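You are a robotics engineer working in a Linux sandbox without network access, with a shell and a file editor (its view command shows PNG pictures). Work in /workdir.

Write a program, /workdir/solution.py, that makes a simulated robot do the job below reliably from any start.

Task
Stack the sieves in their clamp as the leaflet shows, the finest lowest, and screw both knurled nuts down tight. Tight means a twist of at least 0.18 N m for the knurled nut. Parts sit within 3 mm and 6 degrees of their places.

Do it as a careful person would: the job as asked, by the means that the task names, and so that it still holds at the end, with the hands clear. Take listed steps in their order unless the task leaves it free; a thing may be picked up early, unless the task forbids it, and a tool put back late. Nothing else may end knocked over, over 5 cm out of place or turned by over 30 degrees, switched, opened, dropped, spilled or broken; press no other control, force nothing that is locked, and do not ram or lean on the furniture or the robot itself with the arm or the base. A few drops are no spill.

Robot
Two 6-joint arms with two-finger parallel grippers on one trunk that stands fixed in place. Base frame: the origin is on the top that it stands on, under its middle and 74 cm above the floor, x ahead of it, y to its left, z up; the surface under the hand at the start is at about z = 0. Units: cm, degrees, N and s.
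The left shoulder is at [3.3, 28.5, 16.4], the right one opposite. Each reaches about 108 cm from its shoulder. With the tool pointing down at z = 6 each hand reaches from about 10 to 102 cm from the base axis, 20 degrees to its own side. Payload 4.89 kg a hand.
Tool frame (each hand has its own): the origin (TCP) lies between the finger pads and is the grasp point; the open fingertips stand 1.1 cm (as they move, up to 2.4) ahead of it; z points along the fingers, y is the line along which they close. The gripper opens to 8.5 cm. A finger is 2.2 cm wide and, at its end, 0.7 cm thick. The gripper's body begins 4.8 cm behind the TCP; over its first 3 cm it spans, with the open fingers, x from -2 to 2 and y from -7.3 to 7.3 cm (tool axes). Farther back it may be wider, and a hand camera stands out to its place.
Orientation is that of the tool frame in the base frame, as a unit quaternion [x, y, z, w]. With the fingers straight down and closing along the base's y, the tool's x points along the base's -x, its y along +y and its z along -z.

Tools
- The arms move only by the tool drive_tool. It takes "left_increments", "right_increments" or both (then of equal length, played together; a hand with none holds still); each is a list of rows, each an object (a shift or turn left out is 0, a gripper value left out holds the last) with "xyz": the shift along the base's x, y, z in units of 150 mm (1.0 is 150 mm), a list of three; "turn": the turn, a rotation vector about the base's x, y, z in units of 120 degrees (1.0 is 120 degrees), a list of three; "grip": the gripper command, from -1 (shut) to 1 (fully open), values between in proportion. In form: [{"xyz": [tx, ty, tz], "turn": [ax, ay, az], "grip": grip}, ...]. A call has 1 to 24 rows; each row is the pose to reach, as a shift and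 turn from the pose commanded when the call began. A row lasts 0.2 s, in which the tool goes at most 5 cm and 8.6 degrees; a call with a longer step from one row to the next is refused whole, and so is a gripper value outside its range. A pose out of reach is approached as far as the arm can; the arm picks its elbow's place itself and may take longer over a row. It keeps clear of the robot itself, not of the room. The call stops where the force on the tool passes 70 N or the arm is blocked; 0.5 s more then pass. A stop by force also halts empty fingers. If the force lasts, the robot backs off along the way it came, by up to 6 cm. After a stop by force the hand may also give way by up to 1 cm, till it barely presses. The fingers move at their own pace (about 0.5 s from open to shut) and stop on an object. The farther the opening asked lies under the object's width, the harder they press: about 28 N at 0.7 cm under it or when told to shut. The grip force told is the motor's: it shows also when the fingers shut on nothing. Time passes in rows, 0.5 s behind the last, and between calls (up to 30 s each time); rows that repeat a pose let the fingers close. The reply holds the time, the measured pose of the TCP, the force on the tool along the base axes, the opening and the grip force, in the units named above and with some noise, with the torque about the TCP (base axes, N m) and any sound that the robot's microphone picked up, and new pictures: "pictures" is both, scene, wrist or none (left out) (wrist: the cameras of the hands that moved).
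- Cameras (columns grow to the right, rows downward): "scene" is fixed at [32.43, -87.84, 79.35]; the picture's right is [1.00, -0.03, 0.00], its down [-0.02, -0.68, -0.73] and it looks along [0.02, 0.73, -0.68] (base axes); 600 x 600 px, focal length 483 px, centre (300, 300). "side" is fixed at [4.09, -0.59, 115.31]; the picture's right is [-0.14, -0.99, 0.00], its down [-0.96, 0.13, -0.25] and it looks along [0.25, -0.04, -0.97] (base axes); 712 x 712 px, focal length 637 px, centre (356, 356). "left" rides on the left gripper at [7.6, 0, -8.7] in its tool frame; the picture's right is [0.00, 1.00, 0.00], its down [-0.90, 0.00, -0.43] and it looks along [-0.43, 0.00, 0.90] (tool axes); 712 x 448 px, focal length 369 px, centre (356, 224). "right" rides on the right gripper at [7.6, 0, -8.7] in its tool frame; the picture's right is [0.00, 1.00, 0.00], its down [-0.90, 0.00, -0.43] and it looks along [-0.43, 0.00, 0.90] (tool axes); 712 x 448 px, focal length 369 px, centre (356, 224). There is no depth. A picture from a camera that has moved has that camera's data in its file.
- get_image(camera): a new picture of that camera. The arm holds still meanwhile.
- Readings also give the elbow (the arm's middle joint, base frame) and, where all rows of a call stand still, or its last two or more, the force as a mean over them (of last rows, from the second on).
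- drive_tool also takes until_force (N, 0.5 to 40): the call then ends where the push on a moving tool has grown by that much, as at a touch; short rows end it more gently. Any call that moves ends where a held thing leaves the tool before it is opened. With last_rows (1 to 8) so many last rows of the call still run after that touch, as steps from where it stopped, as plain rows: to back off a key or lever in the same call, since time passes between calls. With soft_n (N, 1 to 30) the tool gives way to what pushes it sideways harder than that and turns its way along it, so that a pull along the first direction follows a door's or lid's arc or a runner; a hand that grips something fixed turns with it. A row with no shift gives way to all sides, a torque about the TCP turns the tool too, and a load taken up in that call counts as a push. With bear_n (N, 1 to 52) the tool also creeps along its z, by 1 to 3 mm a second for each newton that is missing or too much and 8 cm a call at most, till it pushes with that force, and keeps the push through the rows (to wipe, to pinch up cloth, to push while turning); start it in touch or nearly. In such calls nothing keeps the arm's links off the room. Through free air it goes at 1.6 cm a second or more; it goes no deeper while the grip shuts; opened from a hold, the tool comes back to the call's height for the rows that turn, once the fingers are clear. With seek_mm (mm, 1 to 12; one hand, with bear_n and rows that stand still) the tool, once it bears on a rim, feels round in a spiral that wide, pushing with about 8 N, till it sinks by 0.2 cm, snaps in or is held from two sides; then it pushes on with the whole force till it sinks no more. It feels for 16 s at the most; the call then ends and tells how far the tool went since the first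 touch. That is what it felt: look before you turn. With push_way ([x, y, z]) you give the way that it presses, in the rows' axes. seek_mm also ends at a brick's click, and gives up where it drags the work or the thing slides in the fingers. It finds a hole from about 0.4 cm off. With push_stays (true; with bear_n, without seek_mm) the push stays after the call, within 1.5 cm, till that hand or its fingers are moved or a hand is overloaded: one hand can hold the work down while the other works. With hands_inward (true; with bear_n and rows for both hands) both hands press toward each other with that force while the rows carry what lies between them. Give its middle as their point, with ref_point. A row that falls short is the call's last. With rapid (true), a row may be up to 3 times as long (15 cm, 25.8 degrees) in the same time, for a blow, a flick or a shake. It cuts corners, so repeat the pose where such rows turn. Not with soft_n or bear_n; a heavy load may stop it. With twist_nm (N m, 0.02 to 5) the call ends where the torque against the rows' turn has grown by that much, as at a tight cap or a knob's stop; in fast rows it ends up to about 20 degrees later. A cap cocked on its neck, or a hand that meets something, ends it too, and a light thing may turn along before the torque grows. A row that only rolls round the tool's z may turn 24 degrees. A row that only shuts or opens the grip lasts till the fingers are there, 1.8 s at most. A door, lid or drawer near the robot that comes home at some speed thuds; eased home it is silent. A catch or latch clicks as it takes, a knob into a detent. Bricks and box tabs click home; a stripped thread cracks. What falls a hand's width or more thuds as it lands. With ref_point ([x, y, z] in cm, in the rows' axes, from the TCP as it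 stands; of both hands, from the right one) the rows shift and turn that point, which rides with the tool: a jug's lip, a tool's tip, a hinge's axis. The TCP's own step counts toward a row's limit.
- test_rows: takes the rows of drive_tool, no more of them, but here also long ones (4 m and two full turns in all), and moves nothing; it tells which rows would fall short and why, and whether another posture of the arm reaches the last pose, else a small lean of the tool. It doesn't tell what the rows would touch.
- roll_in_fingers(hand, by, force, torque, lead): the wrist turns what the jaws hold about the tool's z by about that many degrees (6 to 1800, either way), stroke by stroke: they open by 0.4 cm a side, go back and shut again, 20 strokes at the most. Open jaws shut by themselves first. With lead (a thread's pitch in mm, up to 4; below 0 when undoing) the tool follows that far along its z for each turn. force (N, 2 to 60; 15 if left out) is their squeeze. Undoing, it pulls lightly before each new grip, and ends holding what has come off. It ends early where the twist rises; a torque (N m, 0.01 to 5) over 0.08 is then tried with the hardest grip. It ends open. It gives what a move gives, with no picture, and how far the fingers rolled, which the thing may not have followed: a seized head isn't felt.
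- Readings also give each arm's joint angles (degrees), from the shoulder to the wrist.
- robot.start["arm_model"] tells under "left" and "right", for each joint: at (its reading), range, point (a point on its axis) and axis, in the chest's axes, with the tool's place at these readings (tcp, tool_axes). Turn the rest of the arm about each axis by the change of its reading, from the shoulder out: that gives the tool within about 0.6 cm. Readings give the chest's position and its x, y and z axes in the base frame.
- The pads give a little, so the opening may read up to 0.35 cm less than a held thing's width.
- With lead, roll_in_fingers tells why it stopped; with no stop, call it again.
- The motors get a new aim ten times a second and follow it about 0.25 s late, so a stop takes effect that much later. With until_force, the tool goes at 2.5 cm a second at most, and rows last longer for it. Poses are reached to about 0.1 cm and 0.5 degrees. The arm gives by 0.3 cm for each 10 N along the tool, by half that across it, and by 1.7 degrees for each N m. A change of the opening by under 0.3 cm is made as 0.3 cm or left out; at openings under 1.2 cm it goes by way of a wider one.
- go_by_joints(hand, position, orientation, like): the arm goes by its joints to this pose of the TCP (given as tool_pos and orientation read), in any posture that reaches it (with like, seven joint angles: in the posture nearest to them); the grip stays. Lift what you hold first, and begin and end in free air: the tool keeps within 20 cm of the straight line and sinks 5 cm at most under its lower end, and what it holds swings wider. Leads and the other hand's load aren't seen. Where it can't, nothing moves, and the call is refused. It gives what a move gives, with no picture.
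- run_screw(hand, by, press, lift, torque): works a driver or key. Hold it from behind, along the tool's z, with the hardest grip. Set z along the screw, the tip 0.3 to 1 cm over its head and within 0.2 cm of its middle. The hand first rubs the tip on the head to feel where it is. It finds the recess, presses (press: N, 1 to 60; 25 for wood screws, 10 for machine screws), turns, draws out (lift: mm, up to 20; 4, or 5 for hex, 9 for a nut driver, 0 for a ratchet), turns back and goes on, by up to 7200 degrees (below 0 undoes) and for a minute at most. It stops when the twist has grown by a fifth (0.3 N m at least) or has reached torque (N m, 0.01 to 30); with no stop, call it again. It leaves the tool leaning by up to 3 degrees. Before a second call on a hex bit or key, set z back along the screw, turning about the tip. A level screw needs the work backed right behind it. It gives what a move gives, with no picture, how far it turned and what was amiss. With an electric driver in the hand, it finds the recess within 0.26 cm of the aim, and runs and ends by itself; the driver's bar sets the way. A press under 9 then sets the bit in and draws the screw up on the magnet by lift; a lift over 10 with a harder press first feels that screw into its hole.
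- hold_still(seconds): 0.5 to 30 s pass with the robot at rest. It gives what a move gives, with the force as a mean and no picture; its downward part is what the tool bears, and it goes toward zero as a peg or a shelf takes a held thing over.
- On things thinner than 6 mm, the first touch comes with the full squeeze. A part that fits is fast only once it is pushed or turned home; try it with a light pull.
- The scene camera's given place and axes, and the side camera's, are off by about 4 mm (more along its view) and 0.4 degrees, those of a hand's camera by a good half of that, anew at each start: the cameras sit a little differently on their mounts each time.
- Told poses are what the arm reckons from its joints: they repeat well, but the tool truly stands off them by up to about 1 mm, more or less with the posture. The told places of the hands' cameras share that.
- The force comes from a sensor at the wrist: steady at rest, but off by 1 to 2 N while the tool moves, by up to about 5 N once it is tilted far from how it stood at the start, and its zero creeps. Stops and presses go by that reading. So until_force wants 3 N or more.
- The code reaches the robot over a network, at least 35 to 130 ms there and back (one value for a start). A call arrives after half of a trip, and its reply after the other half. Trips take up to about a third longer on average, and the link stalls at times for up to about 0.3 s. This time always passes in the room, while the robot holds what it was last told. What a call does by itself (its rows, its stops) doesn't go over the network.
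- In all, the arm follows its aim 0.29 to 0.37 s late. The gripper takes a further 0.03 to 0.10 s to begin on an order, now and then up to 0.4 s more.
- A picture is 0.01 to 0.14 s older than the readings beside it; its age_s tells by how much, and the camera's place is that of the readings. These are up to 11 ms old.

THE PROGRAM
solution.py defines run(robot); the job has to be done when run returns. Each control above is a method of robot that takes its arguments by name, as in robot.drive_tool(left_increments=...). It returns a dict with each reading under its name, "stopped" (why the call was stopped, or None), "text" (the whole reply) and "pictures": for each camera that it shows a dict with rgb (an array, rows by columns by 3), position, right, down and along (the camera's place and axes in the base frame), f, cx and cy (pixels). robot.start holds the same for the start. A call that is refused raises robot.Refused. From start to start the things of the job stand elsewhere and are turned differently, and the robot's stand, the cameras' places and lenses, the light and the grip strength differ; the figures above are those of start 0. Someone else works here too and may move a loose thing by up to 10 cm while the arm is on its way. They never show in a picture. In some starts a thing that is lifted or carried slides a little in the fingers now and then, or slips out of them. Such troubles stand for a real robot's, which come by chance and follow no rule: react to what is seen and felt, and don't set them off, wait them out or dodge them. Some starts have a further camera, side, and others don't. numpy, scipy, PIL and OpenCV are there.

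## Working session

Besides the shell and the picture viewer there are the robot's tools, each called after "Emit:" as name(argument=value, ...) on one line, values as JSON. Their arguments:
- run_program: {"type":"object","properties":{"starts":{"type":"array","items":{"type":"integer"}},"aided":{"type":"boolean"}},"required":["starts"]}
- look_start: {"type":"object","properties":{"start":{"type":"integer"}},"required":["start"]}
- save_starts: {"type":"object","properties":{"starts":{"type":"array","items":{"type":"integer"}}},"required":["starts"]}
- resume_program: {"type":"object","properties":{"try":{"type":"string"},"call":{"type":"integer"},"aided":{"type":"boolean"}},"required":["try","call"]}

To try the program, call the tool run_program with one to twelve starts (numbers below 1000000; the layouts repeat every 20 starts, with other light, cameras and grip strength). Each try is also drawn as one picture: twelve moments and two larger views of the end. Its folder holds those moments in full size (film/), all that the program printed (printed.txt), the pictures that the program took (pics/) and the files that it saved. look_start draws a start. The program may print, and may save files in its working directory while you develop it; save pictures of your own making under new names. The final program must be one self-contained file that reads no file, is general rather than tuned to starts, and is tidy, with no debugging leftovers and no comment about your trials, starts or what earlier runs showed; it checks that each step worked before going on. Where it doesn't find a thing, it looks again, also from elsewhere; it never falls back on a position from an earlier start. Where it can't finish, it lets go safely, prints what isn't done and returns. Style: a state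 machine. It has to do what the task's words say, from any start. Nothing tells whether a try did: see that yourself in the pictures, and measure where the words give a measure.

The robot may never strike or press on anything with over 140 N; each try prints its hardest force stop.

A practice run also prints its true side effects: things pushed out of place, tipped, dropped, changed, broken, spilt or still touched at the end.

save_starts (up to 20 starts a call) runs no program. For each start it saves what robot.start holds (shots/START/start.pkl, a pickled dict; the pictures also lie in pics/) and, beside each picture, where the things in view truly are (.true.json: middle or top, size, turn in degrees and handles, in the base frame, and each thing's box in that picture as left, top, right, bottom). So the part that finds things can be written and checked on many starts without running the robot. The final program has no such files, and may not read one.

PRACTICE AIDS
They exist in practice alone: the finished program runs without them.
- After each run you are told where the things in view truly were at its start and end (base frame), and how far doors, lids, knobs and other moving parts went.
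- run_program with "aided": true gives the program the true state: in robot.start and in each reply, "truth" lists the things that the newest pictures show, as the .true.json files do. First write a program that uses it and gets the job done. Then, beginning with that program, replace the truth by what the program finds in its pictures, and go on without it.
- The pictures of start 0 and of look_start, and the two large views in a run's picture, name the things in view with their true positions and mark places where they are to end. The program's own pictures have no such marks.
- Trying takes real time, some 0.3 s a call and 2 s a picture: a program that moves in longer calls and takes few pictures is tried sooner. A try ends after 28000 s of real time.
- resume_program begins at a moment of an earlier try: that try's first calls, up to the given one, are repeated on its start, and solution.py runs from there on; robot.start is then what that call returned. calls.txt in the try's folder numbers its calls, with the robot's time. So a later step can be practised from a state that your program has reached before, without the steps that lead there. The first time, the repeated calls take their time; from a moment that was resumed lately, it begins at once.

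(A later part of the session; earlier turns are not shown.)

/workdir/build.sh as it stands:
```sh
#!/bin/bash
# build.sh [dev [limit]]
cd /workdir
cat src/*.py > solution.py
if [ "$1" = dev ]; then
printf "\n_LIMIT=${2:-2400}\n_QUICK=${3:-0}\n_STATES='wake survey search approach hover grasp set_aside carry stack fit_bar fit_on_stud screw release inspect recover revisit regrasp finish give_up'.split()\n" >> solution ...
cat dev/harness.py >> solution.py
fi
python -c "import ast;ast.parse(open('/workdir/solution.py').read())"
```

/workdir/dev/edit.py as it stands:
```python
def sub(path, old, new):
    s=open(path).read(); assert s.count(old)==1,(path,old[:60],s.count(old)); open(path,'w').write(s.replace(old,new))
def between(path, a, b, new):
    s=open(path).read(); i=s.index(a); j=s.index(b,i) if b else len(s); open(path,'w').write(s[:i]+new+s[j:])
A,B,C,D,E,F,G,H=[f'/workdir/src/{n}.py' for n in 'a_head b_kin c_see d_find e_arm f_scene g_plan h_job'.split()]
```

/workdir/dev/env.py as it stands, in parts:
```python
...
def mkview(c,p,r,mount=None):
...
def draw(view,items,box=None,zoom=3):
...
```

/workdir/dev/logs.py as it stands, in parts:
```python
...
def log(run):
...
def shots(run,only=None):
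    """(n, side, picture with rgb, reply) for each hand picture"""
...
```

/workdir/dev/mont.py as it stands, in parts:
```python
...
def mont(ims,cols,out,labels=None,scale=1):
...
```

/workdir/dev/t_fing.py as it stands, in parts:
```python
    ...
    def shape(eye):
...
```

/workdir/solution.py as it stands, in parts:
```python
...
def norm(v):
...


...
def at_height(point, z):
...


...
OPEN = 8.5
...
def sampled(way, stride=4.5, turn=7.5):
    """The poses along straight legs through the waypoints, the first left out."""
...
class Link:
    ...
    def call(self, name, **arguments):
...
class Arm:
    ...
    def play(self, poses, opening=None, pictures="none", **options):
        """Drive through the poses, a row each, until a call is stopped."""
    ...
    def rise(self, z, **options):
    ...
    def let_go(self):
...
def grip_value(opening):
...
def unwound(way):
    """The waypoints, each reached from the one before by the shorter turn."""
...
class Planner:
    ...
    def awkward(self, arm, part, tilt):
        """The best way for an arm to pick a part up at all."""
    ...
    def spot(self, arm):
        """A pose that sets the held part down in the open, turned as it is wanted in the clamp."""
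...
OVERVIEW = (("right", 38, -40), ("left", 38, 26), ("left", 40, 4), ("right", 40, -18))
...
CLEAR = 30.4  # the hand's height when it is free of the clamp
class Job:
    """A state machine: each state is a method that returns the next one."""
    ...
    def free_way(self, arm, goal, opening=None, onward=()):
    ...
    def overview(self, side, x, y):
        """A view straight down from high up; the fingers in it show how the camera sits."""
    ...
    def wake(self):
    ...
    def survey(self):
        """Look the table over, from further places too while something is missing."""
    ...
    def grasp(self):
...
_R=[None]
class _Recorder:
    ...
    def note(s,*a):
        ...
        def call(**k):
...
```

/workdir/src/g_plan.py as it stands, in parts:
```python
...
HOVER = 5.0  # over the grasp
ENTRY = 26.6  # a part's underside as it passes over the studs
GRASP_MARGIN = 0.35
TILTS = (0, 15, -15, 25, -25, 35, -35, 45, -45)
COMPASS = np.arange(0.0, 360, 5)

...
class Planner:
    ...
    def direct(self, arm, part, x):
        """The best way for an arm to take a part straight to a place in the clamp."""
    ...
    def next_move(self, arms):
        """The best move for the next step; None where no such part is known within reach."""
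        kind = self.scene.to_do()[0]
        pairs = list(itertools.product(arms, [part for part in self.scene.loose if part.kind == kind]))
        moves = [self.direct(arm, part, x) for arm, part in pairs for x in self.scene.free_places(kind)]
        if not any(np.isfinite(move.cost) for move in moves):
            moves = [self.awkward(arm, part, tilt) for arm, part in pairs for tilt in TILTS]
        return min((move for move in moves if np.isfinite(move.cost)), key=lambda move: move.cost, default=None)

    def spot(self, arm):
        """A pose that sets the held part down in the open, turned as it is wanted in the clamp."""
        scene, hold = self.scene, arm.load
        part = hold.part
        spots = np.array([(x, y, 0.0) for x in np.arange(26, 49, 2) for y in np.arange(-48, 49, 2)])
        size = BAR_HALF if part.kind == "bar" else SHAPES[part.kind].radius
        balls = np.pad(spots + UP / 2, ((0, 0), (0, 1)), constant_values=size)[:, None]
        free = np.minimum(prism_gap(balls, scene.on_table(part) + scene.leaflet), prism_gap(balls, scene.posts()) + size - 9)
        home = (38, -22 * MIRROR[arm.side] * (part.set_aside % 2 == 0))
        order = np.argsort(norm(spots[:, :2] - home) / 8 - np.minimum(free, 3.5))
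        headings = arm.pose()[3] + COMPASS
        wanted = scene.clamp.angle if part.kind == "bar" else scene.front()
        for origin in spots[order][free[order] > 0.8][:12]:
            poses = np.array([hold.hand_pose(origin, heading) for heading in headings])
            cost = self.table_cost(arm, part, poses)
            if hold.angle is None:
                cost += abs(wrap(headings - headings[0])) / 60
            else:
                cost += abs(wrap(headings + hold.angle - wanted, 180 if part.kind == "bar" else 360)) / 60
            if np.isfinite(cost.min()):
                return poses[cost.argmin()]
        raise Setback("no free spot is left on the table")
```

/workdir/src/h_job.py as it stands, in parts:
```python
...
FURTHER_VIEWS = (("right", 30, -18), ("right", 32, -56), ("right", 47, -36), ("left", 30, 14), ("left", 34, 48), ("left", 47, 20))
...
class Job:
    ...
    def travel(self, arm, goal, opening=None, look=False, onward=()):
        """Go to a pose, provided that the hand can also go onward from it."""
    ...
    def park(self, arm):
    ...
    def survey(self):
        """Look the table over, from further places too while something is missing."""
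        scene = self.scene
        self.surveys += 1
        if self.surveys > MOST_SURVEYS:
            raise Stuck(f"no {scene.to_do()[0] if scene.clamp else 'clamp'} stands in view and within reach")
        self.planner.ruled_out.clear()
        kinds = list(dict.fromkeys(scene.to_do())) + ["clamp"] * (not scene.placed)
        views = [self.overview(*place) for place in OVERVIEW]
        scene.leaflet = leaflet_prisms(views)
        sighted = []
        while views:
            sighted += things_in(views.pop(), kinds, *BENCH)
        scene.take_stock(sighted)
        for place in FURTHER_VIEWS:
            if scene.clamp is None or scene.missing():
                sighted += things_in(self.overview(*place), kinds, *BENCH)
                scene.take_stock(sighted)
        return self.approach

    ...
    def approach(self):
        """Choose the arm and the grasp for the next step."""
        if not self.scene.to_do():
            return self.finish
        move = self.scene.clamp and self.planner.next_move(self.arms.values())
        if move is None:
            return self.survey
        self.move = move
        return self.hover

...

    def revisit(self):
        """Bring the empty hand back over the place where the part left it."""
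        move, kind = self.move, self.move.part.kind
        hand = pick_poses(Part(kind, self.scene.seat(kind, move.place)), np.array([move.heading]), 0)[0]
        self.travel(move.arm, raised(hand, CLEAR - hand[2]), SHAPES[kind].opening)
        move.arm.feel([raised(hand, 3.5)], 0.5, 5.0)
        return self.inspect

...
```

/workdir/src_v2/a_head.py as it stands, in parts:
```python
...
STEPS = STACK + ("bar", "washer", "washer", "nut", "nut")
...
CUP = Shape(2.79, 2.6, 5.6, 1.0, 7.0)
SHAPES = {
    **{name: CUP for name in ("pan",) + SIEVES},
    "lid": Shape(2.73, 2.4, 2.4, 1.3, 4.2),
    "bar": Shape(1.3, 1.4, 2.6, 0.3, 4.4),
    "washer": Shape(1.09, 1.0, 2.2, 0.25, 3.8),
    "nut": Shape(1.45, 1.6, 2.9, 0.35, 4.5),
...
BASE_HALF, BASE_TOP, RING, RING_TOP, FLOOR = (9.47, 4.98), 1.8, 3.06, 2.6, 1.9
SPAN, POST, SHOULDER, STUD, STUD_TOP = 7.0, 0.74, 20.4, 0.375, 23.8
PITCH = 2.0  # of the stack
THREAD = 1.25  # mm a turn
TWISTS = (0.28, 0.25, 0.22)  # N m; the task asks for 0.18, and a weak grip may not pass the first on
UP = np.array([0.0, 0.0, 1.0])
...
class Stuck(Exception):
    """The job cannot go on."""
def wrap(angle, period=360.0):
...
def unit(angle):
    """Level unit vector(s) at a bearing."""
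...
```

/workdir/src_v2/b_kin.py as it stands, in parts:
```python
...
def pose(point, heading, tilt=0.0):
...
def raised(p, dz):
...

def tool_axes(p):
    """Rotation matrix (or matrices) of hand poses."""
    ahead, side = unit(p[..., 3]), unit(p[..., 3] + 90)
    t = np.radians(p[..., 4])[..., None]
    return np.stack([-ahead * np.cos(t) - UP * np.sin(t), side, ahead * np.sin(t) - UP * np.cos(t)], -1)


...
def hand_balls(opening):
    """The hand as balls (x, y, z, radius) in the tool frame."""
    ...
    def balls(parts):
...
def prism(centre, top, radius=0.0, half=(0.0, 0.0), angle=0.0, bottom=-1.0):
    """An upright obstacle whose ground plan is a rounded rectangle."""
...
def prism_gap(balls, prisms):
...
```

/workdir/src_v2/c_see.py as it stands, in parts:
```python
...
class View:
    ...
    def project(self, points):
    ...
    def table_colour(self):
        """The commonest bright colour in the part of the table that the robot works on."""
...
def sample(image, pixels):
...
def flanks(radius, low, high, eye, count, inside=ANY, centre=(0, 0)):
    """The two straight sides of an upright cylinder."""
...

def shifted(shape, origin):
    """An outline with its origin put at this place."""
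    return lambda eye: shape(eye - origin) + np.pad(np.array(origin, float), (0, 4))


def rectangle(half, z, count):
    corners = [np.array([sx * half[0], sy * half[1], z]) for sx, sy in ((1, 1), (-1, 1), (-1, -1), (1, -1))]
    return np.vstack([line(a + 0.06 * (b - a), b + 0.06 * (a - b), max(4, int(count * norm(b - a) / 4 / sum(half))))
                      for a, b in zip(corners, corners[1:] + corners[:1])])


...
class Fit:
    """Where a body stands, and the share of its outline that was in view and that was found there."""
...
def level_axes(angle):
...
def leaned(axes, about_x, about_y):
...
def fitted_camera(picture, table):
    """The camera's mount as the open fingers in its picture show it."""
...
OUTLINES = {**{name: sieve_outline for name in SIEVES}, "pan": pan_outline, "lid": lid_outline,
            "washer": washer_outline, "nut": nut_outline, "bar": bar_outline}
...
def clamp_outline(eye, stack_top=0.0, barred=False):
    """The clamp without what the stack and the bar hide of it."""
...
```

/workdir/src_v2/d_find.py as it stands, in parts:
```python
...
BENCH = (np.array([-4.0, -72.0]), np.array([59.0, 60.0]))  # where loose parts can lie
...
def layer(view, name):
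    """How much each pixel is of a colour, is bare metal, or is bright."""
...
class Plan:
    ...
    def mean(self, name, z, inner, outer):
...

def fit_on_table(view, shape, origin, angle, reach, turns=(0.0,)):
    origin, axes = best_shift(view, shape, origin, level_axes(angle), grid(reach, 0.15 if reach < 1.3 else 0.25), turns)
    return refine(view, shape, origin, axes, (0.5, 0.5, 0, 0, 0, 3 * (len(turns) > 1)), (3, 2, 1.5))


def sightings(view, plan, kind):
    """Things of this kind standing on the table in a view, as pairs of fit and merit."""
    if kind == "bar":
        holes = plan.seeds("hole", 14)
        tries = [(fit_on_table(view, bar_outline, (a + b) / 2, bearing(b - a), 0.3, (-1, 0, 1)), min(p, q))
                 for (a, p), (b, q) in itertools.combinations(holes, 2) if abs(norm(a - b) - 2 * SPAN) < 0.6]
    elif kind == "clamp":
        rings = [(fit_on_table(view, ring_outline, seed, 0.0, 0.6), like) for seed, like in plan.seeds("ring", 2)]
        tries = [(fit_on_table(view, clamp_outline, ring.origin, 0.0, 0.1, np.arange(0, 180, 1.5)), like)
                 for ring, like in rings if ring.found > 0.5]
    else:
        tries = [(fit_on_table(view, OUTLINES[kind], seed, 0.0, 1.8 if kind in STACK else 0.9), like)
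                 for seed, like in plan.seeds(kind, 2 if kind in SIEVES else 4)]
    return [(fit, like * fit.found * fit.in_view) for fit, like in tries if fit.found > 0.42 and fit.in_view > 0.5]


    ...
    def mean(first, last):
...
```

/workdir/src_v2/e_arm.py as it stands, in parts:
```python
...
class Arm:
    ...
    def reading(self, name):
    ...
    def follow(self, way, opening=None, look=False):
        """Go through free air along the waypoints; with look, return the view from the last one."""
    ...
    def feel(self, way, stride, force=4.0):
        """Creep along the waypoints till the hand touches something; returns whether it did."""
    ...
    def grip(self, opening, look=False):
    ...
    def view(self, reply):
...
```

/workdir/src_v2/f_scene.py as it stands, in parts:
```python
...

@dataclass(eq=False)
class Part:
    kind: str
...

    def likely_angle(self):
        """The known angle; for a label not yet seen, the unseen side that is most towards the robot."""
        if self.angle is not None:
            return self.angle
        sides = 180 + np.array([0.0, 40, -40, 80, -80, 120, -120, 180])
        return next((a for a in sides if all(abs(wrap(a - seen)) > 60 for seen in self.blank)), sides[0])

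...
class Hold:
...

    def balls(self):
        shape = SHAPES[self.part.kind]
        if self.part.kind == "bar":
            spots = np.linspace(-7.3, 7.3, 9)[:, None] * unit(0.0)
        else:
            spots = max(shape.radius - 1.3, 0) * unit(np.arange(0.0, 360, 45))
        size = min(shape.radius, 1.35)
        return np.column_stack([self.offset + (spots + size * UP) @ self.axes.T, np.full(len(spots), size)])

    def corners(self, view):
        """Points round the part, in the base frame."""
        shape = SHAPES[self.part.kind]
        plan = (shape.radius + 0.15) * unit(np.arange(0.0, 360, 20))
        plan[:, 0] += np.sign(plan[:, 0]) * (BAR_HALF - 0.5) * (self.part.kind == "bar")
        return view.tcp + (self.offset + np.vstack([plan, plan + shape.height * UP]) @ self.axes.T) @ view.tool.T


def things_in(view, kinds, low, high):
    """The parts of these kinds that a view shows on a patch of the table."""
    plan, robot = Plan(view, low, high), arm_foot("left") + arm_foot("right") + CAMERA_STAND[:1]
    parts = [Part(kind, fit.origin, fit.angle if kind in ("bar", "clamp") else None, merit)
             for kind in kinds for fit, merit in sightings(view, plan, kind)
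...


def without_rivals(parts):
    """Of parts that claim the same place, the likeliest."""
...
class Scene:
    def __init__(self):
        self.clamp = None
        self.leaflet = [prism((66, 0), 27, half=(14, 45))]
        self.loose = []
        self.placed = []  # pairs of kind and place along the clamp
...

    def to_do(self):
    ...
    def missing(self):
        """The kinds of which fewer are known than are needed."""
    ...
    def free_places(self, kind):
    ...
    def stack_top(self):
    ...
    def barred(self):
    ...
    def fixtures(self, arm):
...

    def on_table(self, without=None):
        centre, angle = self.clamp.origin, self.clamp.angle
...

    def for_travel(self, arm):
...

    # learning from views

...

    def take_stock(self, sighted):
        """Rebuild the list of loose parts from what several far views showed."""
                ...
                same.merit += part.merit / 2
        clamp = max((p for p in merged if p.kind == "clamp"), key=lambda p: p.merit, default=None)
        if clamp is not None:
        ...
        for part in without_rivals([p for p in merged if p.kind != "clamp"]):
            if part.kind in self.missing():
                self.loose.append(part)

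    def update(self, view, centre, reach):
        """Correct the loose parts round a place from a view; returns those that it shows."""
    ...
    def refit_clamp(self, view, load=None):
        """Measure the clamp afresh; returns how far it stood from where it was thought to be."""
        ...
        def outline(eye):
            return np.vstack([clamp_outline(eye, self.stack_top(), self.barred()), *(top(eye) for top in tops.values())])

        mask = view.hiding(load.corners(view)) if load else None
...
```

```bash
cd /workdir/dev && python - <<'E'
from env import *
run='/workdir/runs/021_start14'
S=list(shots(run))
print([(n,c) for n,c,p,r in S])
for x in log(run):
    if 34<=x[0]<=42 and isinstance(x[3],dict) and 'time_s' in x[3]: print(x[0],x[1],x[3]['left_tool_pos'],x[3]['left_wrist_force'],x[3]['stopped'])
sel=[s for s in S if s[0]>0 and s[1]=='left']
pick=[sel[i] for i in (0,1,2,3,4,9,10,11)]
mont([p['rgb'] for n,c,p,r in pick],2,'/workdir/pics/m.png',[str(n) for n,c,p,r in pick],0.9)
E
```

```text
[(0, 'right'), (0, 'left'), (4, 'right'), (6, 'left'), (8, 'left'), (12, 'right'), (16, 'left'), (18, 'left'), (20, 'left'), (22, 'left'), (24, 'left'), (26, 'left'), (28, 'left'), (31, 'left'), (37, 'left'), (39, 'left'), (40, 'left'), (41, 'left'), (42, 'left'), (43, 'left'), (44, 'left'), (45, 'left'), (46, 'left'), (47, 'left'), (48, 'left'), (49, 'left'), (50, 'left')]
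34 drive_tool [39.99, 24.02, 3.04] [0.3, 0.2, -0.1] None
35 drive_tool [40.04, 24.01, 8.06] [1.1, 0.6, -0.6] None
36 drive_tool [40.01, 24.01, 25.02] [-0.1, 0.4, -0.4] None
37 drive_tool [51.82, 23.12, 6.75] [0.9, 1.4, -1.0] None
38 drive_tool [51.95, 23.17, 2.28] [1.8, 0.6, -0.2] stopped in row 13 (left hand): the force on the tool changed by as much as was asked; the commanded pose now lies on the row's line, as far along as the tool got
39 drive_tool [51.99, 23.23, 2.39] [1.5, 1.8, 3.7] None
40 drive_tool [51.39, 22.82, 4.87] [4.2, 4.2, -2.8] None
41 drive_tool [50.22, 21.75, 8.36] [3.3, 4.2, -2.8] None
42 drive_tool [48.64, 20.33, 11.46] [0.5, 4.1, -2.0] None
```

View /workdir/pics/m.png

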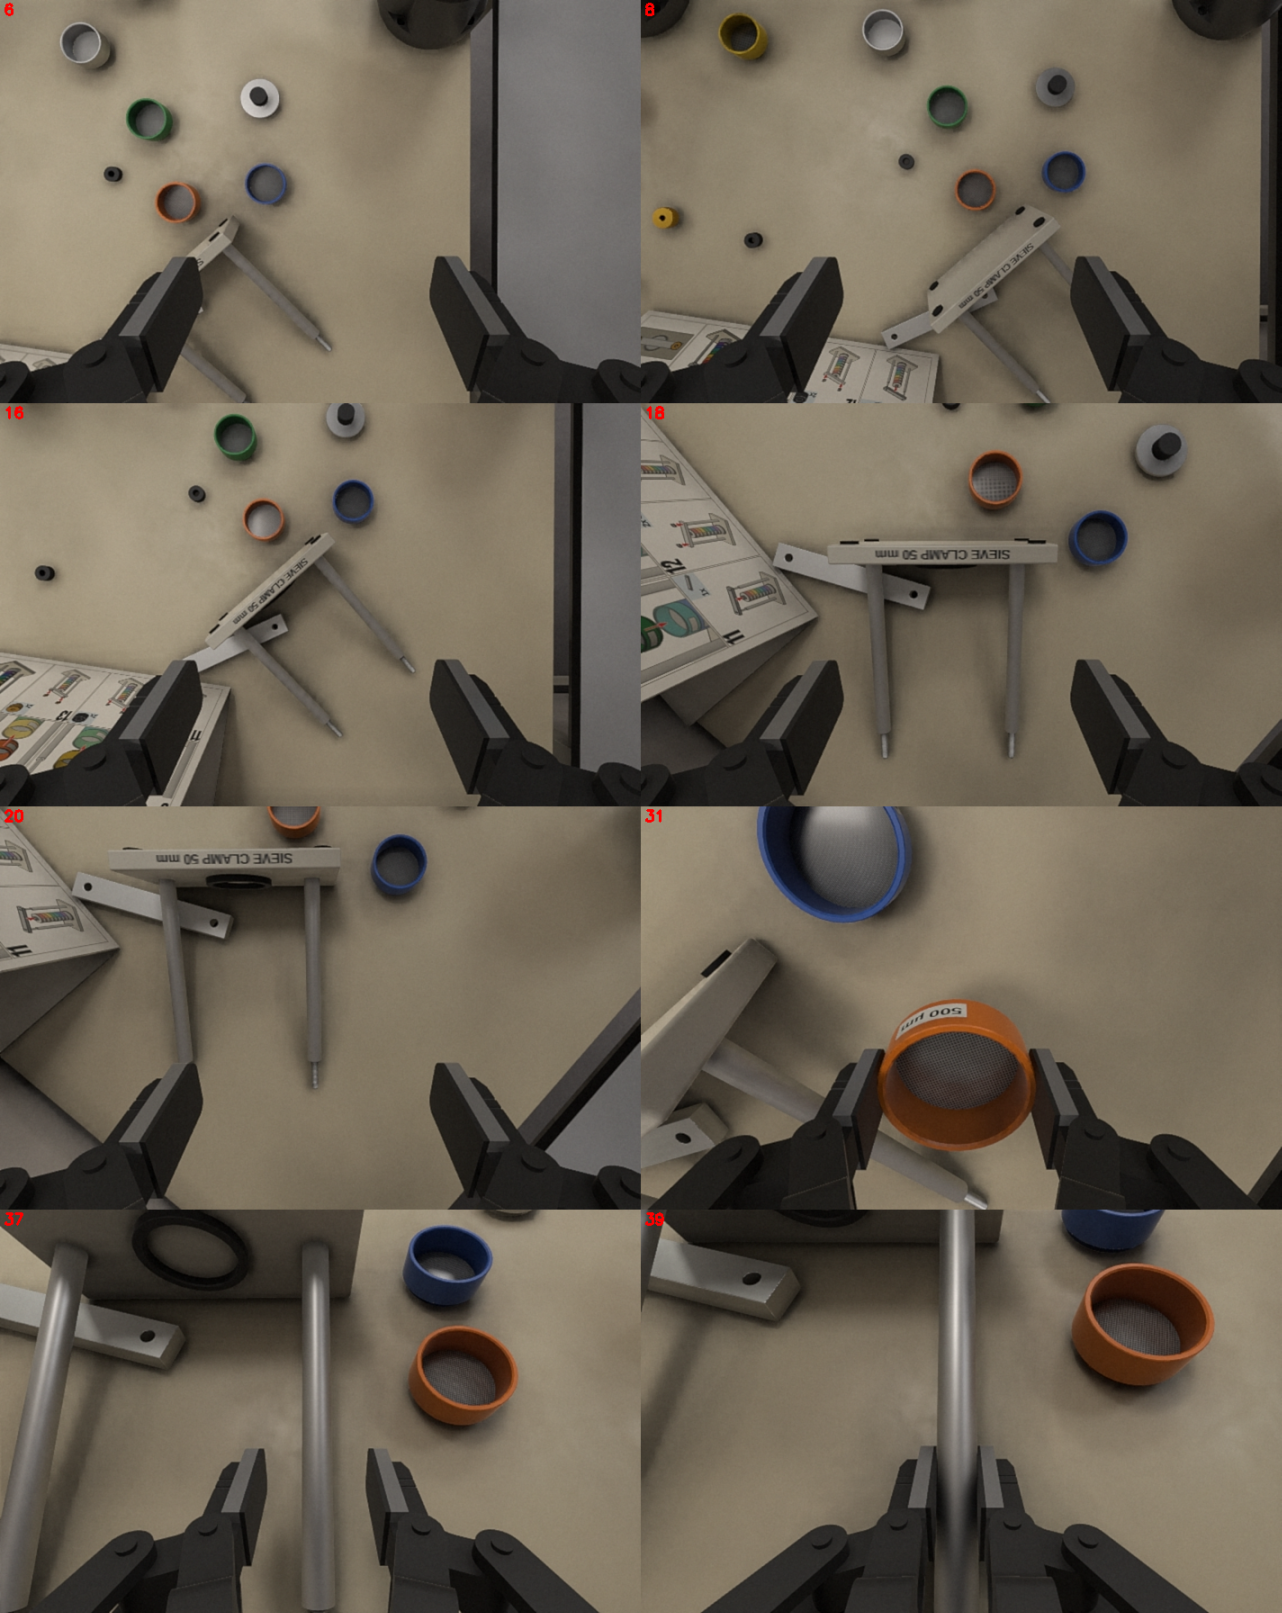

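```bash
cd /workdir/dev && python - <<'E'
exec(open('edit.py').read())
sub(A,'PITCH = 2.0  # of the stack\n','LYING = 101.8  # the lean of a fallen clamp, which rests on an edge of its base and the tips of its studs\nPITCH = 2.0  # of the stack\n')
between(C,'def shifted(shape, origin):','def rectangle(','''def posed(shape, origin, axes=np.eye(3)):
    """An outline with its own frame put at this place."""
    def outline(eye):
        rows = shape((eye - origin) @ axes)
        return np.column_stack([origin + rows[:, :3] @ axes.T, rows[:, 3:6] @ axes.T, rows[:, 6]])

    return outline


''')
s=open(F).read().replace('shifted(','posed('); open(F,'w').write(s)
s=open(C).read().rstrip('\n')+'''


def tipped(lean):
    """The clamp's origin and axes, tipped over a long edge toward its y, in the frame in which it stood."""
    axes, edge = leaned(np.eye(3), -lean, 0), np.array([0, BASE_HALF[1], BASE_TOP * (lean > 90)])
    return np.array([0, edge[1] + edge[2], 0]) - axes @ edge, axes


def fallen_posts(heights):
    """Points of a fallen clamp's posts, in the frame in which it stood."""
    origin, axes = tipped(LYING)
    return origin + np.array([(x, 0, z) for x in (SPAN, -SPAN) for z in heights]) @ axes.T


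def fallen_outline(eye):
    """A fallen clamp in the frame in which it stood: its posts, and the face of its base that shows best."""
    def own(eye):
        if eye[2] > 14:
            return clamp_outline(eye)
        side = rectangle((BASE_HALF[0], 0.8), 0, 50)
        posts = [flanks(radius, low, high, eye, count, centre=(x, 0)) for x in (SPAN, -SPAN)
                 for radius, low, high, count in ((POST, 6, SHOULDER - 0.3, 14), (STUD, SHOULDER + 0.3, STUD_TOP - 0.2, 5))]
        return np.vstack([posed(lambda _: side, np.array([0, -BASE_HALF[1], 1.0]), leaned(np.eye(3), 90, 0))(eye), *posts])

    return posed(own, *tipped(LYING))(eye)


'''; open(C,'w').write(s)
sub(D,'''def fit_on_table(''','''def fallen_seeds(view, count):
    """The likeliest places and angles of a fallen clamp: two grey strips with bare table beside them."""
    grey, posts = layer(view, "grey").astype(np.float32) * view.open_to_view, fallen_posts(np.linspace(7, 19, 5))
    places = np.dstack(np.meshgrid(*map(np.arange, BENCH[0], BENCH[1] + 12, (0.7, 0.7)), [0])).reshape(-1, 3)
    seeds = []
    for angle in np.arange(0.0, 360, 4):
        on, left, right = (sample(grey, view.project(places[:, None] + (posts - posts.mean(0) * [1, 1, 0] + [x, 0, 0])
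                                                     @ level_axes(angle).T)).mean(1) for x in (0, 1.8, -1.8))
        score = on - np.maximum(left, right)
        seeds.append((score.max(), places[score.argmax()] - posts[0, 1] * 0 - posts[:, 1].mean() * unit(angle + 90), angle))
    return sorted(seeds, key=lambda seed: -seed[0])[:count]


def fit_on_table(''')
E
cat > t_fall.py <<'E'
from env import *
import time
for run,ns in (('/workdir/runs/021_start14',[4,6,8,12,16,18,20]),('/workdir/runs/017_start14',None)):
  S=[x for x in shots(run,ns) if x[0]>0][:10]
  M={}
  for n,c,p,r in S:
    if c not in M: M[c]=fitted_camera(p,mkview(c,p,r).table_colour())
    v=mkview(c,p,r,M[c]); t=time.time(); sd=fallen_seeds(v,4)
    print(n,c,np.array(r[c+'_tool_pos']),'%.1fs'%(time.time()-t),[(round(float(a),2),b[:2].round(1).tolist(),float(c)) for a,b,c in sd])
  if ns: 
    ims=[(np.dstack([layer(mkview(c,p,r,M[c]),'grey')]*3)*255).astype(np.uint8) for n,c,p,r in S[1:5]]
    mont(ims,2,'/workdir/pics/m.png',None,0.8)
E
python t_fall.py
```

```text
4 right [ 38.03 -39.97  37.06] 5.1s [(0.47, [61.1, -13.3], 180.0), (0.43, [48.4, -12.7], 176.0), (0.41, [58.5, -51.4], 352.0), (0.4, [12.7, -33.4], 200.0)]
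6 left [38.01 26.01 37.04] 4.5s [(0.9, [40.2, 2.9], 312.0), (0.84, [66.9, 30.6], 140.0), (0.79, [38.6, 3.9], 308.0), (0.79, [40.4, 1.3], 316.0)]
8 left [39.95  4.03 36.96] 4.3s [(0.63, [40.2, 2.9], 312.0), (0.56, [66.4, 29.0], 136.0), (0.54, [65.2, 26.0], 132.0), (0.54, [38.6, 3.2], 308.0)]
12 right [ 40.   -17.95  36.96] 4.2s [(0.44, [50.1, -1.7], 40.0), (0.41, [30.6, 11.8], 316.0), (0.41, [38.8, 2.2], 312.0), (0.4, [36.5, 2.5], 308.0)]
16 left [49.93 13.97 36.98] 4.0s [(1.0, [42.3, 5.0], 312.0), (0.93, [38.6, 3.9], 308.0), (0.89, [65.2, 26.0], 132.0), (0.86, [65.7, 28.3], 136.0)]
18 left [49.99 14.06 26.04] 4.0s [(1.0, [41.6, 4.3], 312.0), (0.88, [38.6, 3.9], 308.0), (0.83, [39.7, 1.3], 316.0), (0.83, [65.2, 26.0], 132.0)]
20 left [52.04 23.98 25.92] 4.8s [(1.0, [39.5, 2.9], 312.0), (0.96, [38.6, 3.9], 308.0), (0.83, [64.3, 26.9], 136.0), (0.82, [64.5, 25.3], 132.0)]Traceback (most recent call last):
  File "/workdir/dev/t_fall.py", line 4, in <module>
    S=[x for x in shots(run,ns) if x[0]>0][:10]
                  ~~~~~^^^^^^^^
  File "/workdir/dev/logs.py", line 14, in shots
    for n,name,k,r,t in log(run):
                        ~~~^^^^^
  File "/workdir/dev/logs.py", line 6, in log
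    with open(f'{run}/log.pkl','rb') as f:
         ~~~~^^^^^^^^^^^^^^^^^^^^^^^
FileNotFoundError: [Errno 2] No such file or directory: '/workdir/runs/017_start14/log.pkl'
```

View /workdir/pics/m.png

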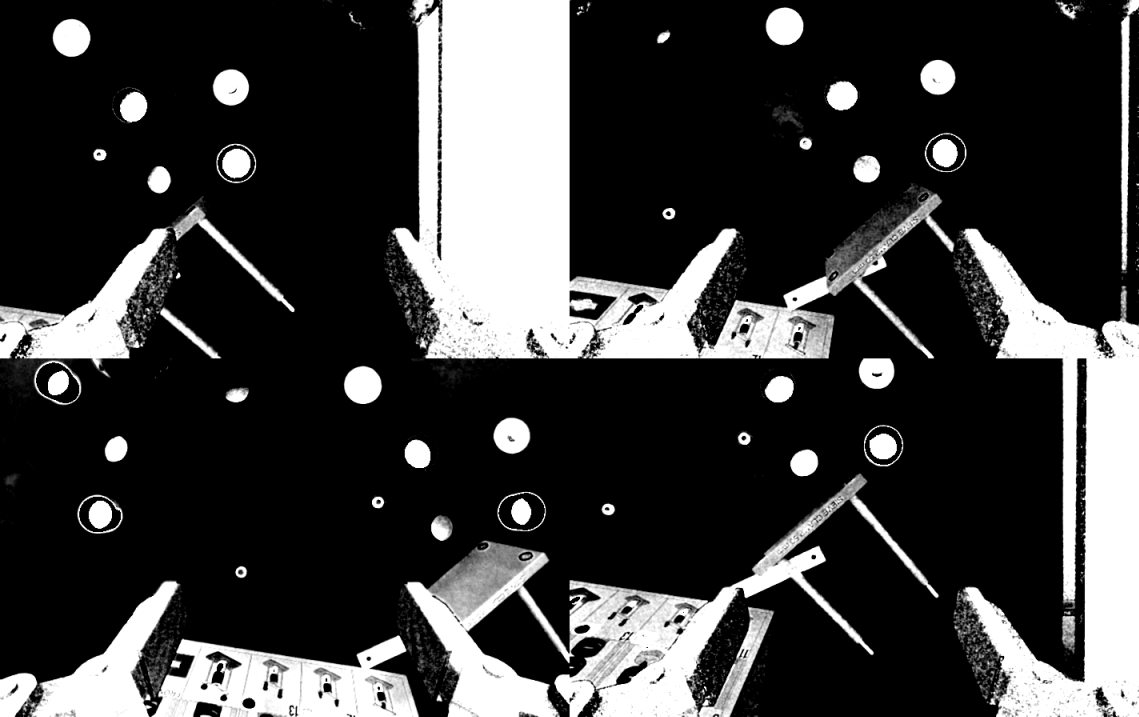

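```bash
cd /workdir/dev && python - <<'E'
exec(open('edit.py').read())
between(D,'def fallen_seeds(view, count):','def fit_on_table(','''def fallen_seeds(view, count):
    """The likeliest places and angles of a fallen clamp: two grey strips with bare table beside them."""
    grey, posts = layer(view, "grey").astype(np.float32) * view.open_to_view, fallen_posts(np.linspace(7, 19, 5))
    places = np.dstack(np.meshgrid(*map(np.arange, *BENCH, (0.8, 0.8)), [0])).reshape(-1, 1, 3)
    seeds = []
    for angle in np.arange(0.0, 360, 4):
        on, left, right = (sample(grey, view.project(places + (posts + [x, 0, 0]) @ level_axes(angle).T)).mean(1)
                           for x in (0, 1.8, -1.8))
        score = on - np.maximum(left, right)
        seeds.append((places[score.argmax(), 0], angle, score.max()))
    return sorted((seed for seed in seeds if seed[2] > 0.5), key=lambda seed: -seed[2])[:count]


''')
sub(D,'''    else:
        tries = [(fit_on_table(view, OUTLINES[kind]''','''    elif kind == "fallen":
        tries = [(fit_on_table(view, fallen_outline, seed, angle, 3.5, (-2, -1, 0, 1, 2)), like)
                 for seed, angle, like in fallen_seeds(view, 2)]
    else:
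        tries = [(fit_on_table(view, OUTLINES[kind]''')
sub(F,'fit.angle if kind in ("bar", "clamp") else None','fit.angle if kind in ("bar", "clamp", "fallen") else None')
sub(F,'''        self.clamp = None
        self.leaflet''','''        self.clamp = None
        self.fallen = False  # the clamp lies on its side, and its place is the one where it will stand
        self.leaflet''')
between(F,'    def on_table(self, without=None):','    # learning from views','''    def standing(self):
        centre, angle = self.clamp.origin, self.clamp.angle
        prisms = [prism(centre, BASE_TOP, half=BASE_HALF, angle=angle), prism(centre, max(self.stack_top(), RING_TOP), RING)]
        return prisms + self.posts() + [prism(centre, STUD_TOP + 0.7, 1.5, (SPAN, 0), angle, SHOULDER)] * self.barred()

    def lying(self):
        origin, axes = self.clamp.origin, self.clamp.axes
        posts = origin + fallen_posts(np.arange(3, STUD_TOP, 1.2)) @ axes.T
        base = prism(origin + axes @ [0, 7.2, 0], 10.2, half=(BASE_HALF[0], 2.2), angle=self.clamp.angle)
        return [base] + [prism(point, point[2] + POST, POST + 0.2) for point in posts]

    def on_table(self, without=None):
        return (self.lying() if self.fallen else self.standing()) + [part.prism() for part in self.loose if part is not without]

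    def for_travel(self, arm):
        """Loose parts may have been moved, so all the table counts as taken up to their height."""
        prisms = self.fixtures(arm) + [prism((30, -5), CUP.height, half=(40, 70))]
        if self.fallen:
            prisms += self.lying()
        elif self.clamp is not None:
            prisms += [prism(self.clamp.origin, STUD_TOP + 0.7, 1.5 if self.barred() else POST, (SPAN, 0), self.clamp.angle),
                       prism(self.clamp.origin, self.stack_top(), CUP.radius)]
        return prisms

    def in_the_way(self):
        """The loose parts where a fallen clamp is to stand."""
        return [part for part in self.loose if self.fallen and prism_gap(part.balls(), self.standing()) < 0.7]

''')
between(F,'''        clamp = max((p for p in merged if p.kind == "clamp")''','''            if part.kind in self.missing():
                self.loose''','''        clamp = max((p for p in merged if p.kind not in STEPS), key=lambda p: p.merit, default=None)
        if clamp is not None:
            self.fallen = clamp.kind == "fallen"
            self.clamp = Fit(clamp.origin, level_axes(clamp.angle if self.fallen else wrap(clamp.angle + 90, 180) - 90))
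        self.loose = []
        for part in without_rivals([p for p in merged if p.kind in STEPS]):
''')
sub(F,'''    def likely_angle(self):''','''    def balls(self):
        return part_balls(self.kind, self.origin, level_axes(self.angle or 0.0))[None]

    def likely_angle(self):''')
between(F,'''    def balls(self):
        shape = SHAPES[self.part.kind]''','''    def corners(self''','''    def balls(self):
        return part_balls(self.part.kind, self.offset, self.axes)

''')
sub(F,'''@dataclass(eq=False)
class Part:''','''def part_balls(kind, origin, axes):
    radius = SHAPES[kind].radius
    spots = np.linspace(-7.3, 7.3, 9)[:, None] * unit(0.0) if kind == "bar" else max(radius - 1.3, 0) * unit(np.arange(0.0, 360, 45))
    size = min(radius, 1.35)
    return np.column_stack([origin + (spots + size * UP) @ axes.T, np.full(len(spots), size)])


@dataclass(eq=False)
class Part:''')
sub(F,'''            return np.vstack([clamp_outline(eye, self.stack_top(), self.barred()), *(top(eye) for top in tops.values())])
''','''            if self.fallen:
                return fallen_outline(eye)
            return np.vstack([clamp_outline(eye, self.stack_top(), self.barred()), *(top(eye) for top in tops.values())])
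''')
between(G,'''        kind = self.scene.to_do()[0]
        pairs''','''        if not any(np.isfinite''','''        kind, in_the_way = self.scene.to_do()[0], self.scene.in_the_way()
        pairs = list(itertools.product(arms, in_the_way or [part for part in self.scene.loose if part.kind == kind]))
        moves = [self.direct(arm, part, x) for arm, part in pairs for x in self.scene.free_places(kind) if not in_the_way]
''')
sub(G,'prism_gap(balls, scene.on_table(part) + scene.leaflet)','prism_gap(balls, scene.on_table(part) + scene.standing() + scene.leaflet)')
s=open(G).read().rstrip('\n')+'''

    def swing(self, arms):
        """An arm, and its poses as it raises a fallen clamp by one post, as one would a ladder."""
        scene, clamp, ways = self.scene, self.scene.clamp, []
        leans = np.concatenate([np.linspace(LYING, 90, 4), np.linspace(86, 0, 22)])
        for arm, x, z, tilt in itertools.product(arms, (SPAN, -SPAN), (15, 13, 11), (50, 40, 60)):
            poses = np.array([pose(clamp.origin + clamp.axes @ (origin + axes @ [x, 0, z]), clamp.angle + 90, tilt - lean)
                              for lean, (origin, axes) in zip(leans, map(tipped, leans))])
            poses[:, :3] -= tool_axes(poses)[..., 2]
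            prisms = scene.fixtures(arm) + [part.prism() for part in scene.loose]
            room = self.room(arm, np.vstack([raised(poses[0], HOVER), poses, backed(poses[-1])]), hand_balls(POST_OPENING), prisms)
            ways.append((min(room.min(), 1.5) + z / 20 - abs(tilt - 50) / 100 if room.min() > 0 else -np.inf, arm, poses))
        merit, arm, poses = max(ways, key=lambda way: way[0])
        if merit == -np.inf:
            raise Stuck("the clamp lies on its side, out of the hands' reach")
        return arm, poses


'''; open(G,'w').write(s)
sub(G,'GRASP_MARGIN = 0.35\n','GRASP_MARGIN = 0.35\nPOST_OPENING = 4.0\n')
sub(B,'''def tool_axes(p):''','''def backed(p, distance=6.0):
    return pose(p[:3] - distance * tool_axes(p)[:, 2], *p[3:])


def tool_axes(p):''')
sub(H,'''        scene.take_stock(sighted)
        for place in FURTHER_VIEWS:''','''        scene.take_stock(sighted)
        kinds += ["fallen"] * (scene.clamp is None or scene.fallen)
        for place in FURTHER_VIEWS:''')
sub(H,'''            return self.finish
        move = self.scene.clamp and''','''            return self.finish
        if self.scene.fallen and not self.scene.in_the_way():
            return self.raise_clamp
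        move = self.scene.clamp and''')
sub(H,'''    def revisit(self):''','''    def raise_clamp(self):
        """Stand a fallen clamp up again, once a close look agrees with the plan."""
        scene, self.move = self.scene, None
        arm, swing = self.planner.swing(self.arms.values())
        self.park(arm.other)
        view = self.travel(arm, raised(swing[0], HOVER), POST_OPENING, True, swing[::5])
        scene.update(view, scene.clamp.origin, 16)
        if scene.refit_clamp(view) > 0.3 or scene.in_the_way():
            return self.approach
        touched = arm.feel([swing[0]], 0.4)
        arm.grip(0.4)
        if not touched and abs(arm.reading("grip_width") - 2 * POST) < 0.3:
            arm.feel(swing[1:], 0.8, 25.0)
        arm.grip(POST_OPENING)
        arm.follow([backed(arm.pose())])
        scene.clamp, scene.fallen = None, False
        return self.wake

    def revisit(self):''')
sub('/workdir/build.sh','recover revisit','recover raise_clamp revisit')
E
cat > t_fall.py <<'E'
from env import *
import time
run='/workdir/runs/021_start14'
S=[x for x in shots(run,[4,6,8,12,16,18,20,37]) if x[0]>0]
M={}; ims=[]
for n,c,p,r in S:
    if c not in M: M[c]=fitted_camera(p,mkview(c,p,r).table_colour())
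    v=mkview(c,p,r,M[c]); t=time.time()
    if n<30:
        R=sightings(v,None,'fallen')
        print(n,c,np.array(r[c+'_tool_pos']),'%.1fs'%(time.time()-t),[(f.origin,round(f.angle,1),round(f.found,2),round(f.in_view,2),round(m,2)) for f,m in R])
        if R: f=R[0][0]
    else:
        sc=Scene(); sc.clamp=f; sc.fallen=True; print(sc.refit_clamp(v),sc.clamp); f=sc.clamp
    if n in (8,16,20,37): ims.append(draw(v,[(fallen_outline,f)],None,1))
mont(ims,2,'/workdir/pics/m.png')
E
python t_fall.py
```

```text
4 right [ 38.03 -39.97  37.06] 2.4s []
6 left [38.01 26.01 37.04] 2.5s [(array([39.46,  2.9 ,  0.  ]), np.float64(-48.5), np.float64(0.78), np.float64(0.55), np.float64(0.39)), (array([39.42,  2.91,  0.  ]), np.float64(-48.6), np.float64(0.75), np.float64(0.55), np.float64(0.35))]
8 left [39.95  4.03 36.96] 3.7s [(array([39.4 ,  2.94,  0.  ]), np.float64(-48.8), np.float64(0.86), np.float64(0.75), np.float64(0.43)), (array([39.39,  2.96,  0.  ]), np.float64(-48.9), np.float64(0.88), np.float64(0.75), np.float64(0.42))]
12 right [ 40.   -17.95  36.96] 2.3s []
16 left [49.93 13.97 36.98] 2.5s [(array([39.47,  2.97,  0.  ]), np.float64(-48.5), np.float64(0.59), np.float64(1.0), np.float64(0.59)), (array([39.01,  2.74,  0.  ]), np.float64(-49.1), np.float64(0.59), np.float64(1.0), np.float64(0.51))]
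18 left [49.99 14.06 26.04] 2.7s [(array([39.42,  2.96,  0.  ]), np.float64(-48.8), np.float64(0.76), np.float64(1.0), np.float64(0.76)), (array([39.21,  2.81,  0.  ]), np.float64(-48.8), np.float64(0.62), np.float64(1.0), np.float64(0.54))]
20 left [52.04 23.98 25.92] 2.7s [(array([39.28,  3.01,  0.  ]), np.float64(-49.1), np.float64(0.59), np.float64(0.91), np.float64(0.54)), (array([39.28,  3.03,  0.  ]), np.float64(-49.2), np.float64(0.64), np.float64(0.91), np.float64(0.54))]
0.07895029524284536 Fit(origin=array([39.37,  2.95,  0.  ]), axes=array([[ 0.66,  0.75, -0.  ],
       [-0.75,  0.66, -0.  ],
       [ 0.  ,  0.  ,  1.  ]]), in_view=np.float64(0.6382978723404256), found=np.float64(0.6333333333333333))
```

View /workdir/pics/m.png

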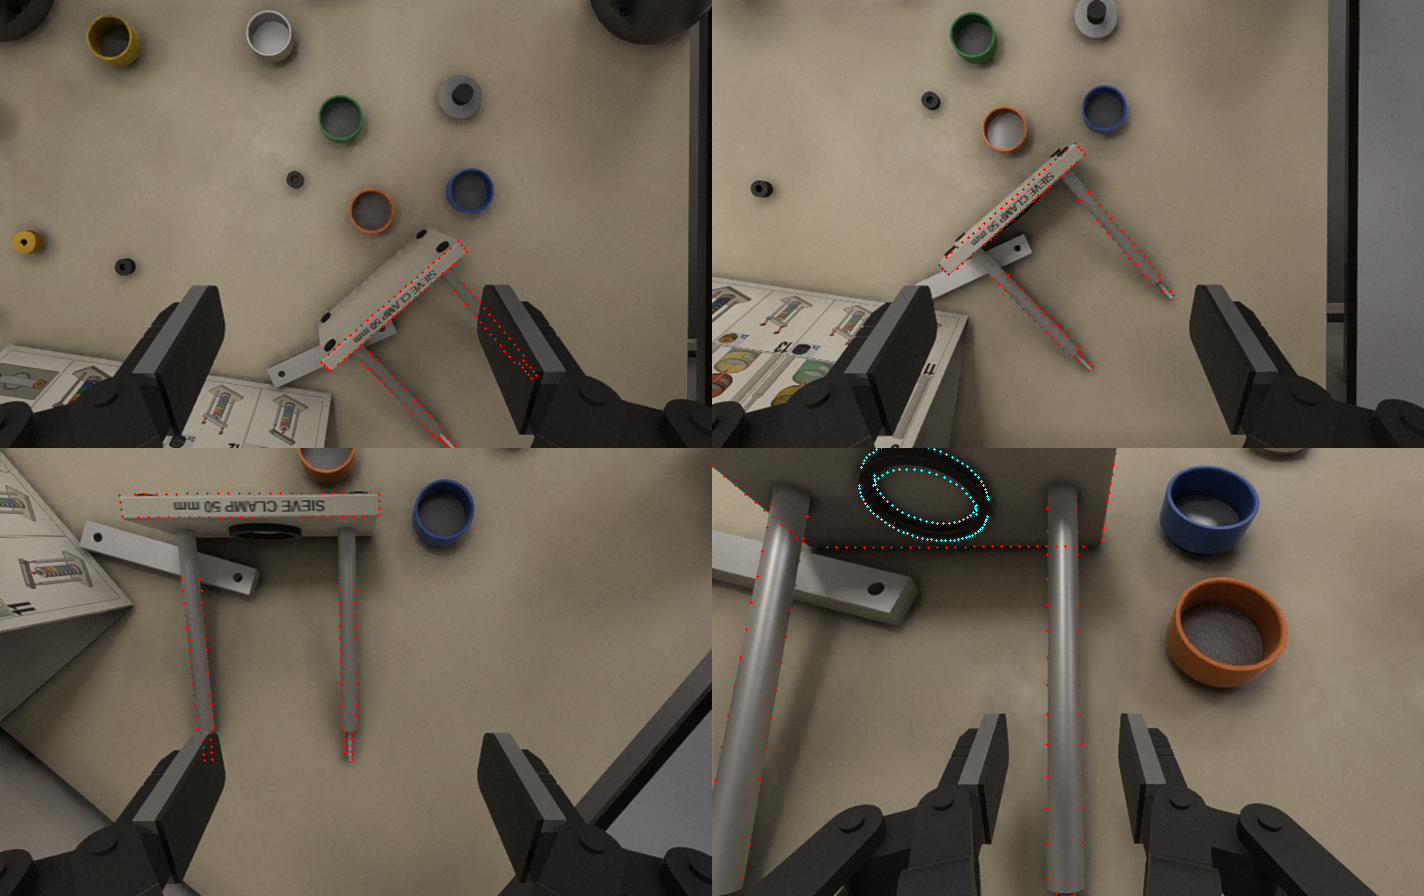

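```bash
cd /workdir/dev && python - <<'E'
exec(open('edit.py').read())
between(C,'''    def own(eye):
        if eye[2] > 14:''','''    return posed(own''','''    def own(eye):
        side = posed(lambda _: rectangle((BASE_HALF[0], 0.76), 0, 50), np.array([0, -BASE_HALF[1], 1.04]), leaned(np.eye(3), 90, 0))
        posts = [flanks(radius, low, high, eye, count, centre=(x, 0)) for x in (SPAN, -SPAN)
                 for radius, low, high, count in ((POST, 5, SHOULDER - 0.3, 18), (STUD, SHOULDER + 0.3, STUD_TOP - 0.2, 5))]
        return np.vstack([rectangle(BASE_HALF, BASE_TOP, 40) if eye[2] > 14 else side(eye), *posts])

''')
E
python t_fall.py | cut -c1-250 | sed 's/np.float64//g'; cd ..; ./build.sh && python dev/names.py && ./build.sh dev 3300 1
```

```text
4 right [ 38.03 -39.97  37.06] 2.3s []
6 left [38.01 26.01 37.04] 2.6s [(array([39.46,  2.9 ,  0.  ]), (-48.6), (0.77), (0.58), (0.4)), (array([39.44,  2.91,  0.  ]), (-48.6), (0.74), (0.58), (0.36))]
8 left [39.95  4.03 36.96] 2.5s [(array([39.38,  2.93,  0.  ]), (-48.9), (0.8), (0.76), (0.41)), (array([39.37,  2.94,  0.  ]), (-48.9), (0.83), (0.76), (0.4))]
12 right [ 40.   -17.95  36.96] 2.3s []
16 left [49.93 13.97 36.98] 2.5s [(array([39.44,  2.99,  0.  ]), (-48.6), (0.58), (1.0), (0.58)), (array([39.38,  3.04,  0.  ]), (-48.9), (0.6), (1.0), (0.52))]
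18 left [49.99 14.06 26.04] 2.5s [(array([39.4 ,  2.95,  0.  ]), (-48.8), (0.67), (1.0), (0.67)), (array([39.15,  2.75,  0.  ]), (-48.8), (0.7), (1.0), (0.62))]
20 left [52.04 23.98 25.92] 2.5s [(array([39.35,  2.9 ,  0.  ]), (-48.7), (0.83), (0.92), (0.76)), (array([39.34,  2.91,  0.  ]), (-48.8), (0.85), (0.92), (0.73))]
0.03512591794318958 Fit(origin=array([39.37,  2.92, -0.  ]), axes=array([[ 0.66,  0.75, -0.  ],
       [-0.75,  0.66, -0.  ],
       [ 0.  ,  0.  ,  1.  ]]), in_view=(0.6692307692307692), found=(0.8390804597701149))
undefined {}
unused []
attrs ['Refused', 'T', 'all', 'append', 'argmax', 'argmin', 'as_matrix', 'as_rotvec', 'astype', 'clear', 'copy', 'count', 'fromkeys', 'get', 'join', 'max', 'min', 'pop', 'reduce', 'remove', 'reshape', 'shape', 'solve', 'start', 'sum', 'tolist', 'values']
longest line 144 lines 1798
```

```bash
cd /workdir && cat > dev/x3.py <<'E'

_normal=Job.run
def _key(n):
    for k in SHAPES:
        if k in n.split() and n!='sieve clamp': return k
def _x3(self):
    R=_R[0]; sc=self.scene
    T={}
    cl=[t for t in self.link.readings['truth'] if t['name']=='sieve clamp']
    if cl and cl[0]['tilt']>50: return _normal(self)
    rng=np.random.default_rng(int(abs(self.link.readings['left_tool_pos'][0])*100))
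    self.wake(); self.survey()
    todo=list(sc.loose); rng.shuffle(todo)
    for part in todo:
      try:
        if part not in sc.loose: continue
        natural=rng.random()<0.5 or part.kind=='bar'
        t0=0 if natural else rng.choice([-45,-60,-70,45])
        ms=[self.planner.awkward(a,part,t0) for a in self.arms.values()]
        m=min(ms,key=lambda m:m.cost)
        if not np.isfinite(m.cost): continue
        self.move=m; arm=m.arm; self.park(arm.other)
        if part not in sc.update(self.travel(arm,raised(m.pick,HOVER),SHAPES[part.kind].opening,True,[m.pick]),part.origin,8): continue
        m=self.move=self.planner.awkward(arm,part,t0)
        if not np.isfinite(m.cost): continue
        self.travel(arm,raised(m.pick,HOVER),SHAPES[part.kind].opening,False,[m.pick])
        if self.grasp()==self.approach: continue
        if natural:
            a=arm.pose(); tgt=pose(at_height(sc.clamp.origin,29.6),a[3]+rng.uniform(-30,30),0)
            way=self.free_way(arm,tgt)
            if way is None: arm.let_go(); continue
            P=sampled(unwound([a,*way])); k=rng.integers(1,len(P))
            if k>1: arm.play(P[:max(k-3,1)])
            rest=P[max(k-3,1):k+2][:20]
            rows=arm.rows(rest); 
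            for r in list(rows.values())[0][-3:]: r['grip']=grip_value(SHAPES[part.kind].opening)
            self.link.call('drive_tool',**rows); arm.load=None
        else:
            g=self.planner.spot(arm) if False else None
            for _ in range(30):
                tgt=pose((rng.uniform(28,46),rng.uniform(-40,30),rng.uniform(9,13)),arm.pose()[3]+rng.uniform(-40,40),rng.choice([20,45,45]) if t0<0 else rng.choice([-45,-70]))
                if norm((tgt[:3]-sc.clamp.origin)[:2])>12 and self.free_way(arm,tgt): break
            self.travel(arm,tgt); arm.let_go()
        at=arm.pose(); self.link.call('hold_still',seconds=2)
        arm.rise(CLEAR)
        v=self.overview(arm.side,np.clip(at[0]+5,30,46),np.clip(at[1],-45,40))
        c=[t for t in self.link.readings['truth'] if _key(t['name'])==part.kind and all(norm(np.array(t['centre'][:2])-p.origin[:2])>1 for p in sc.loose if p.kind==part.kind)]
        c=sorted(c,key=lambda t:norm(np.array(t['centre'][:2])-at[:2]))
        R.note('DROP',part.kind,'natural' if natural else f'tilt {t0}',at,[(t['centre'],t['tilt']) for t in c])
        if c:
            p=np.array(c[0]['centre'])
            sc.loose=[q for q in sc.loose if norm(q.origin[:2]-p[:2])>5.5]
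            if c[0]['tilt']>4 or c[0]['foot_top_z'][0]>0.3:
                for h,z in ((rng.uniform(-60,60),14),(rng.uniform(-90,90),9)):
                    g=pose(at_height(p,z+max(p[2]-1.3,0)),h,0)
                    if self.free_way(arm,g,OPEN): self.travel(arm,g,OPEN,True); R.note('SHOT',part.kind)
                arm.rise(CLEAR)
      except Setback as e:
        R.note('skip',e)
        for a in self.arms.values():
            if a.load: a.let_go()
        try: self.wake()
        except Setback: return
    for p in OVERVIEW: self.overview(*p)
    R.note('END')
Job.run=_x3
E
./build.sh dev 3300 0 && cat dev/x3.py >> solution.py
```

```text
(no output)
```

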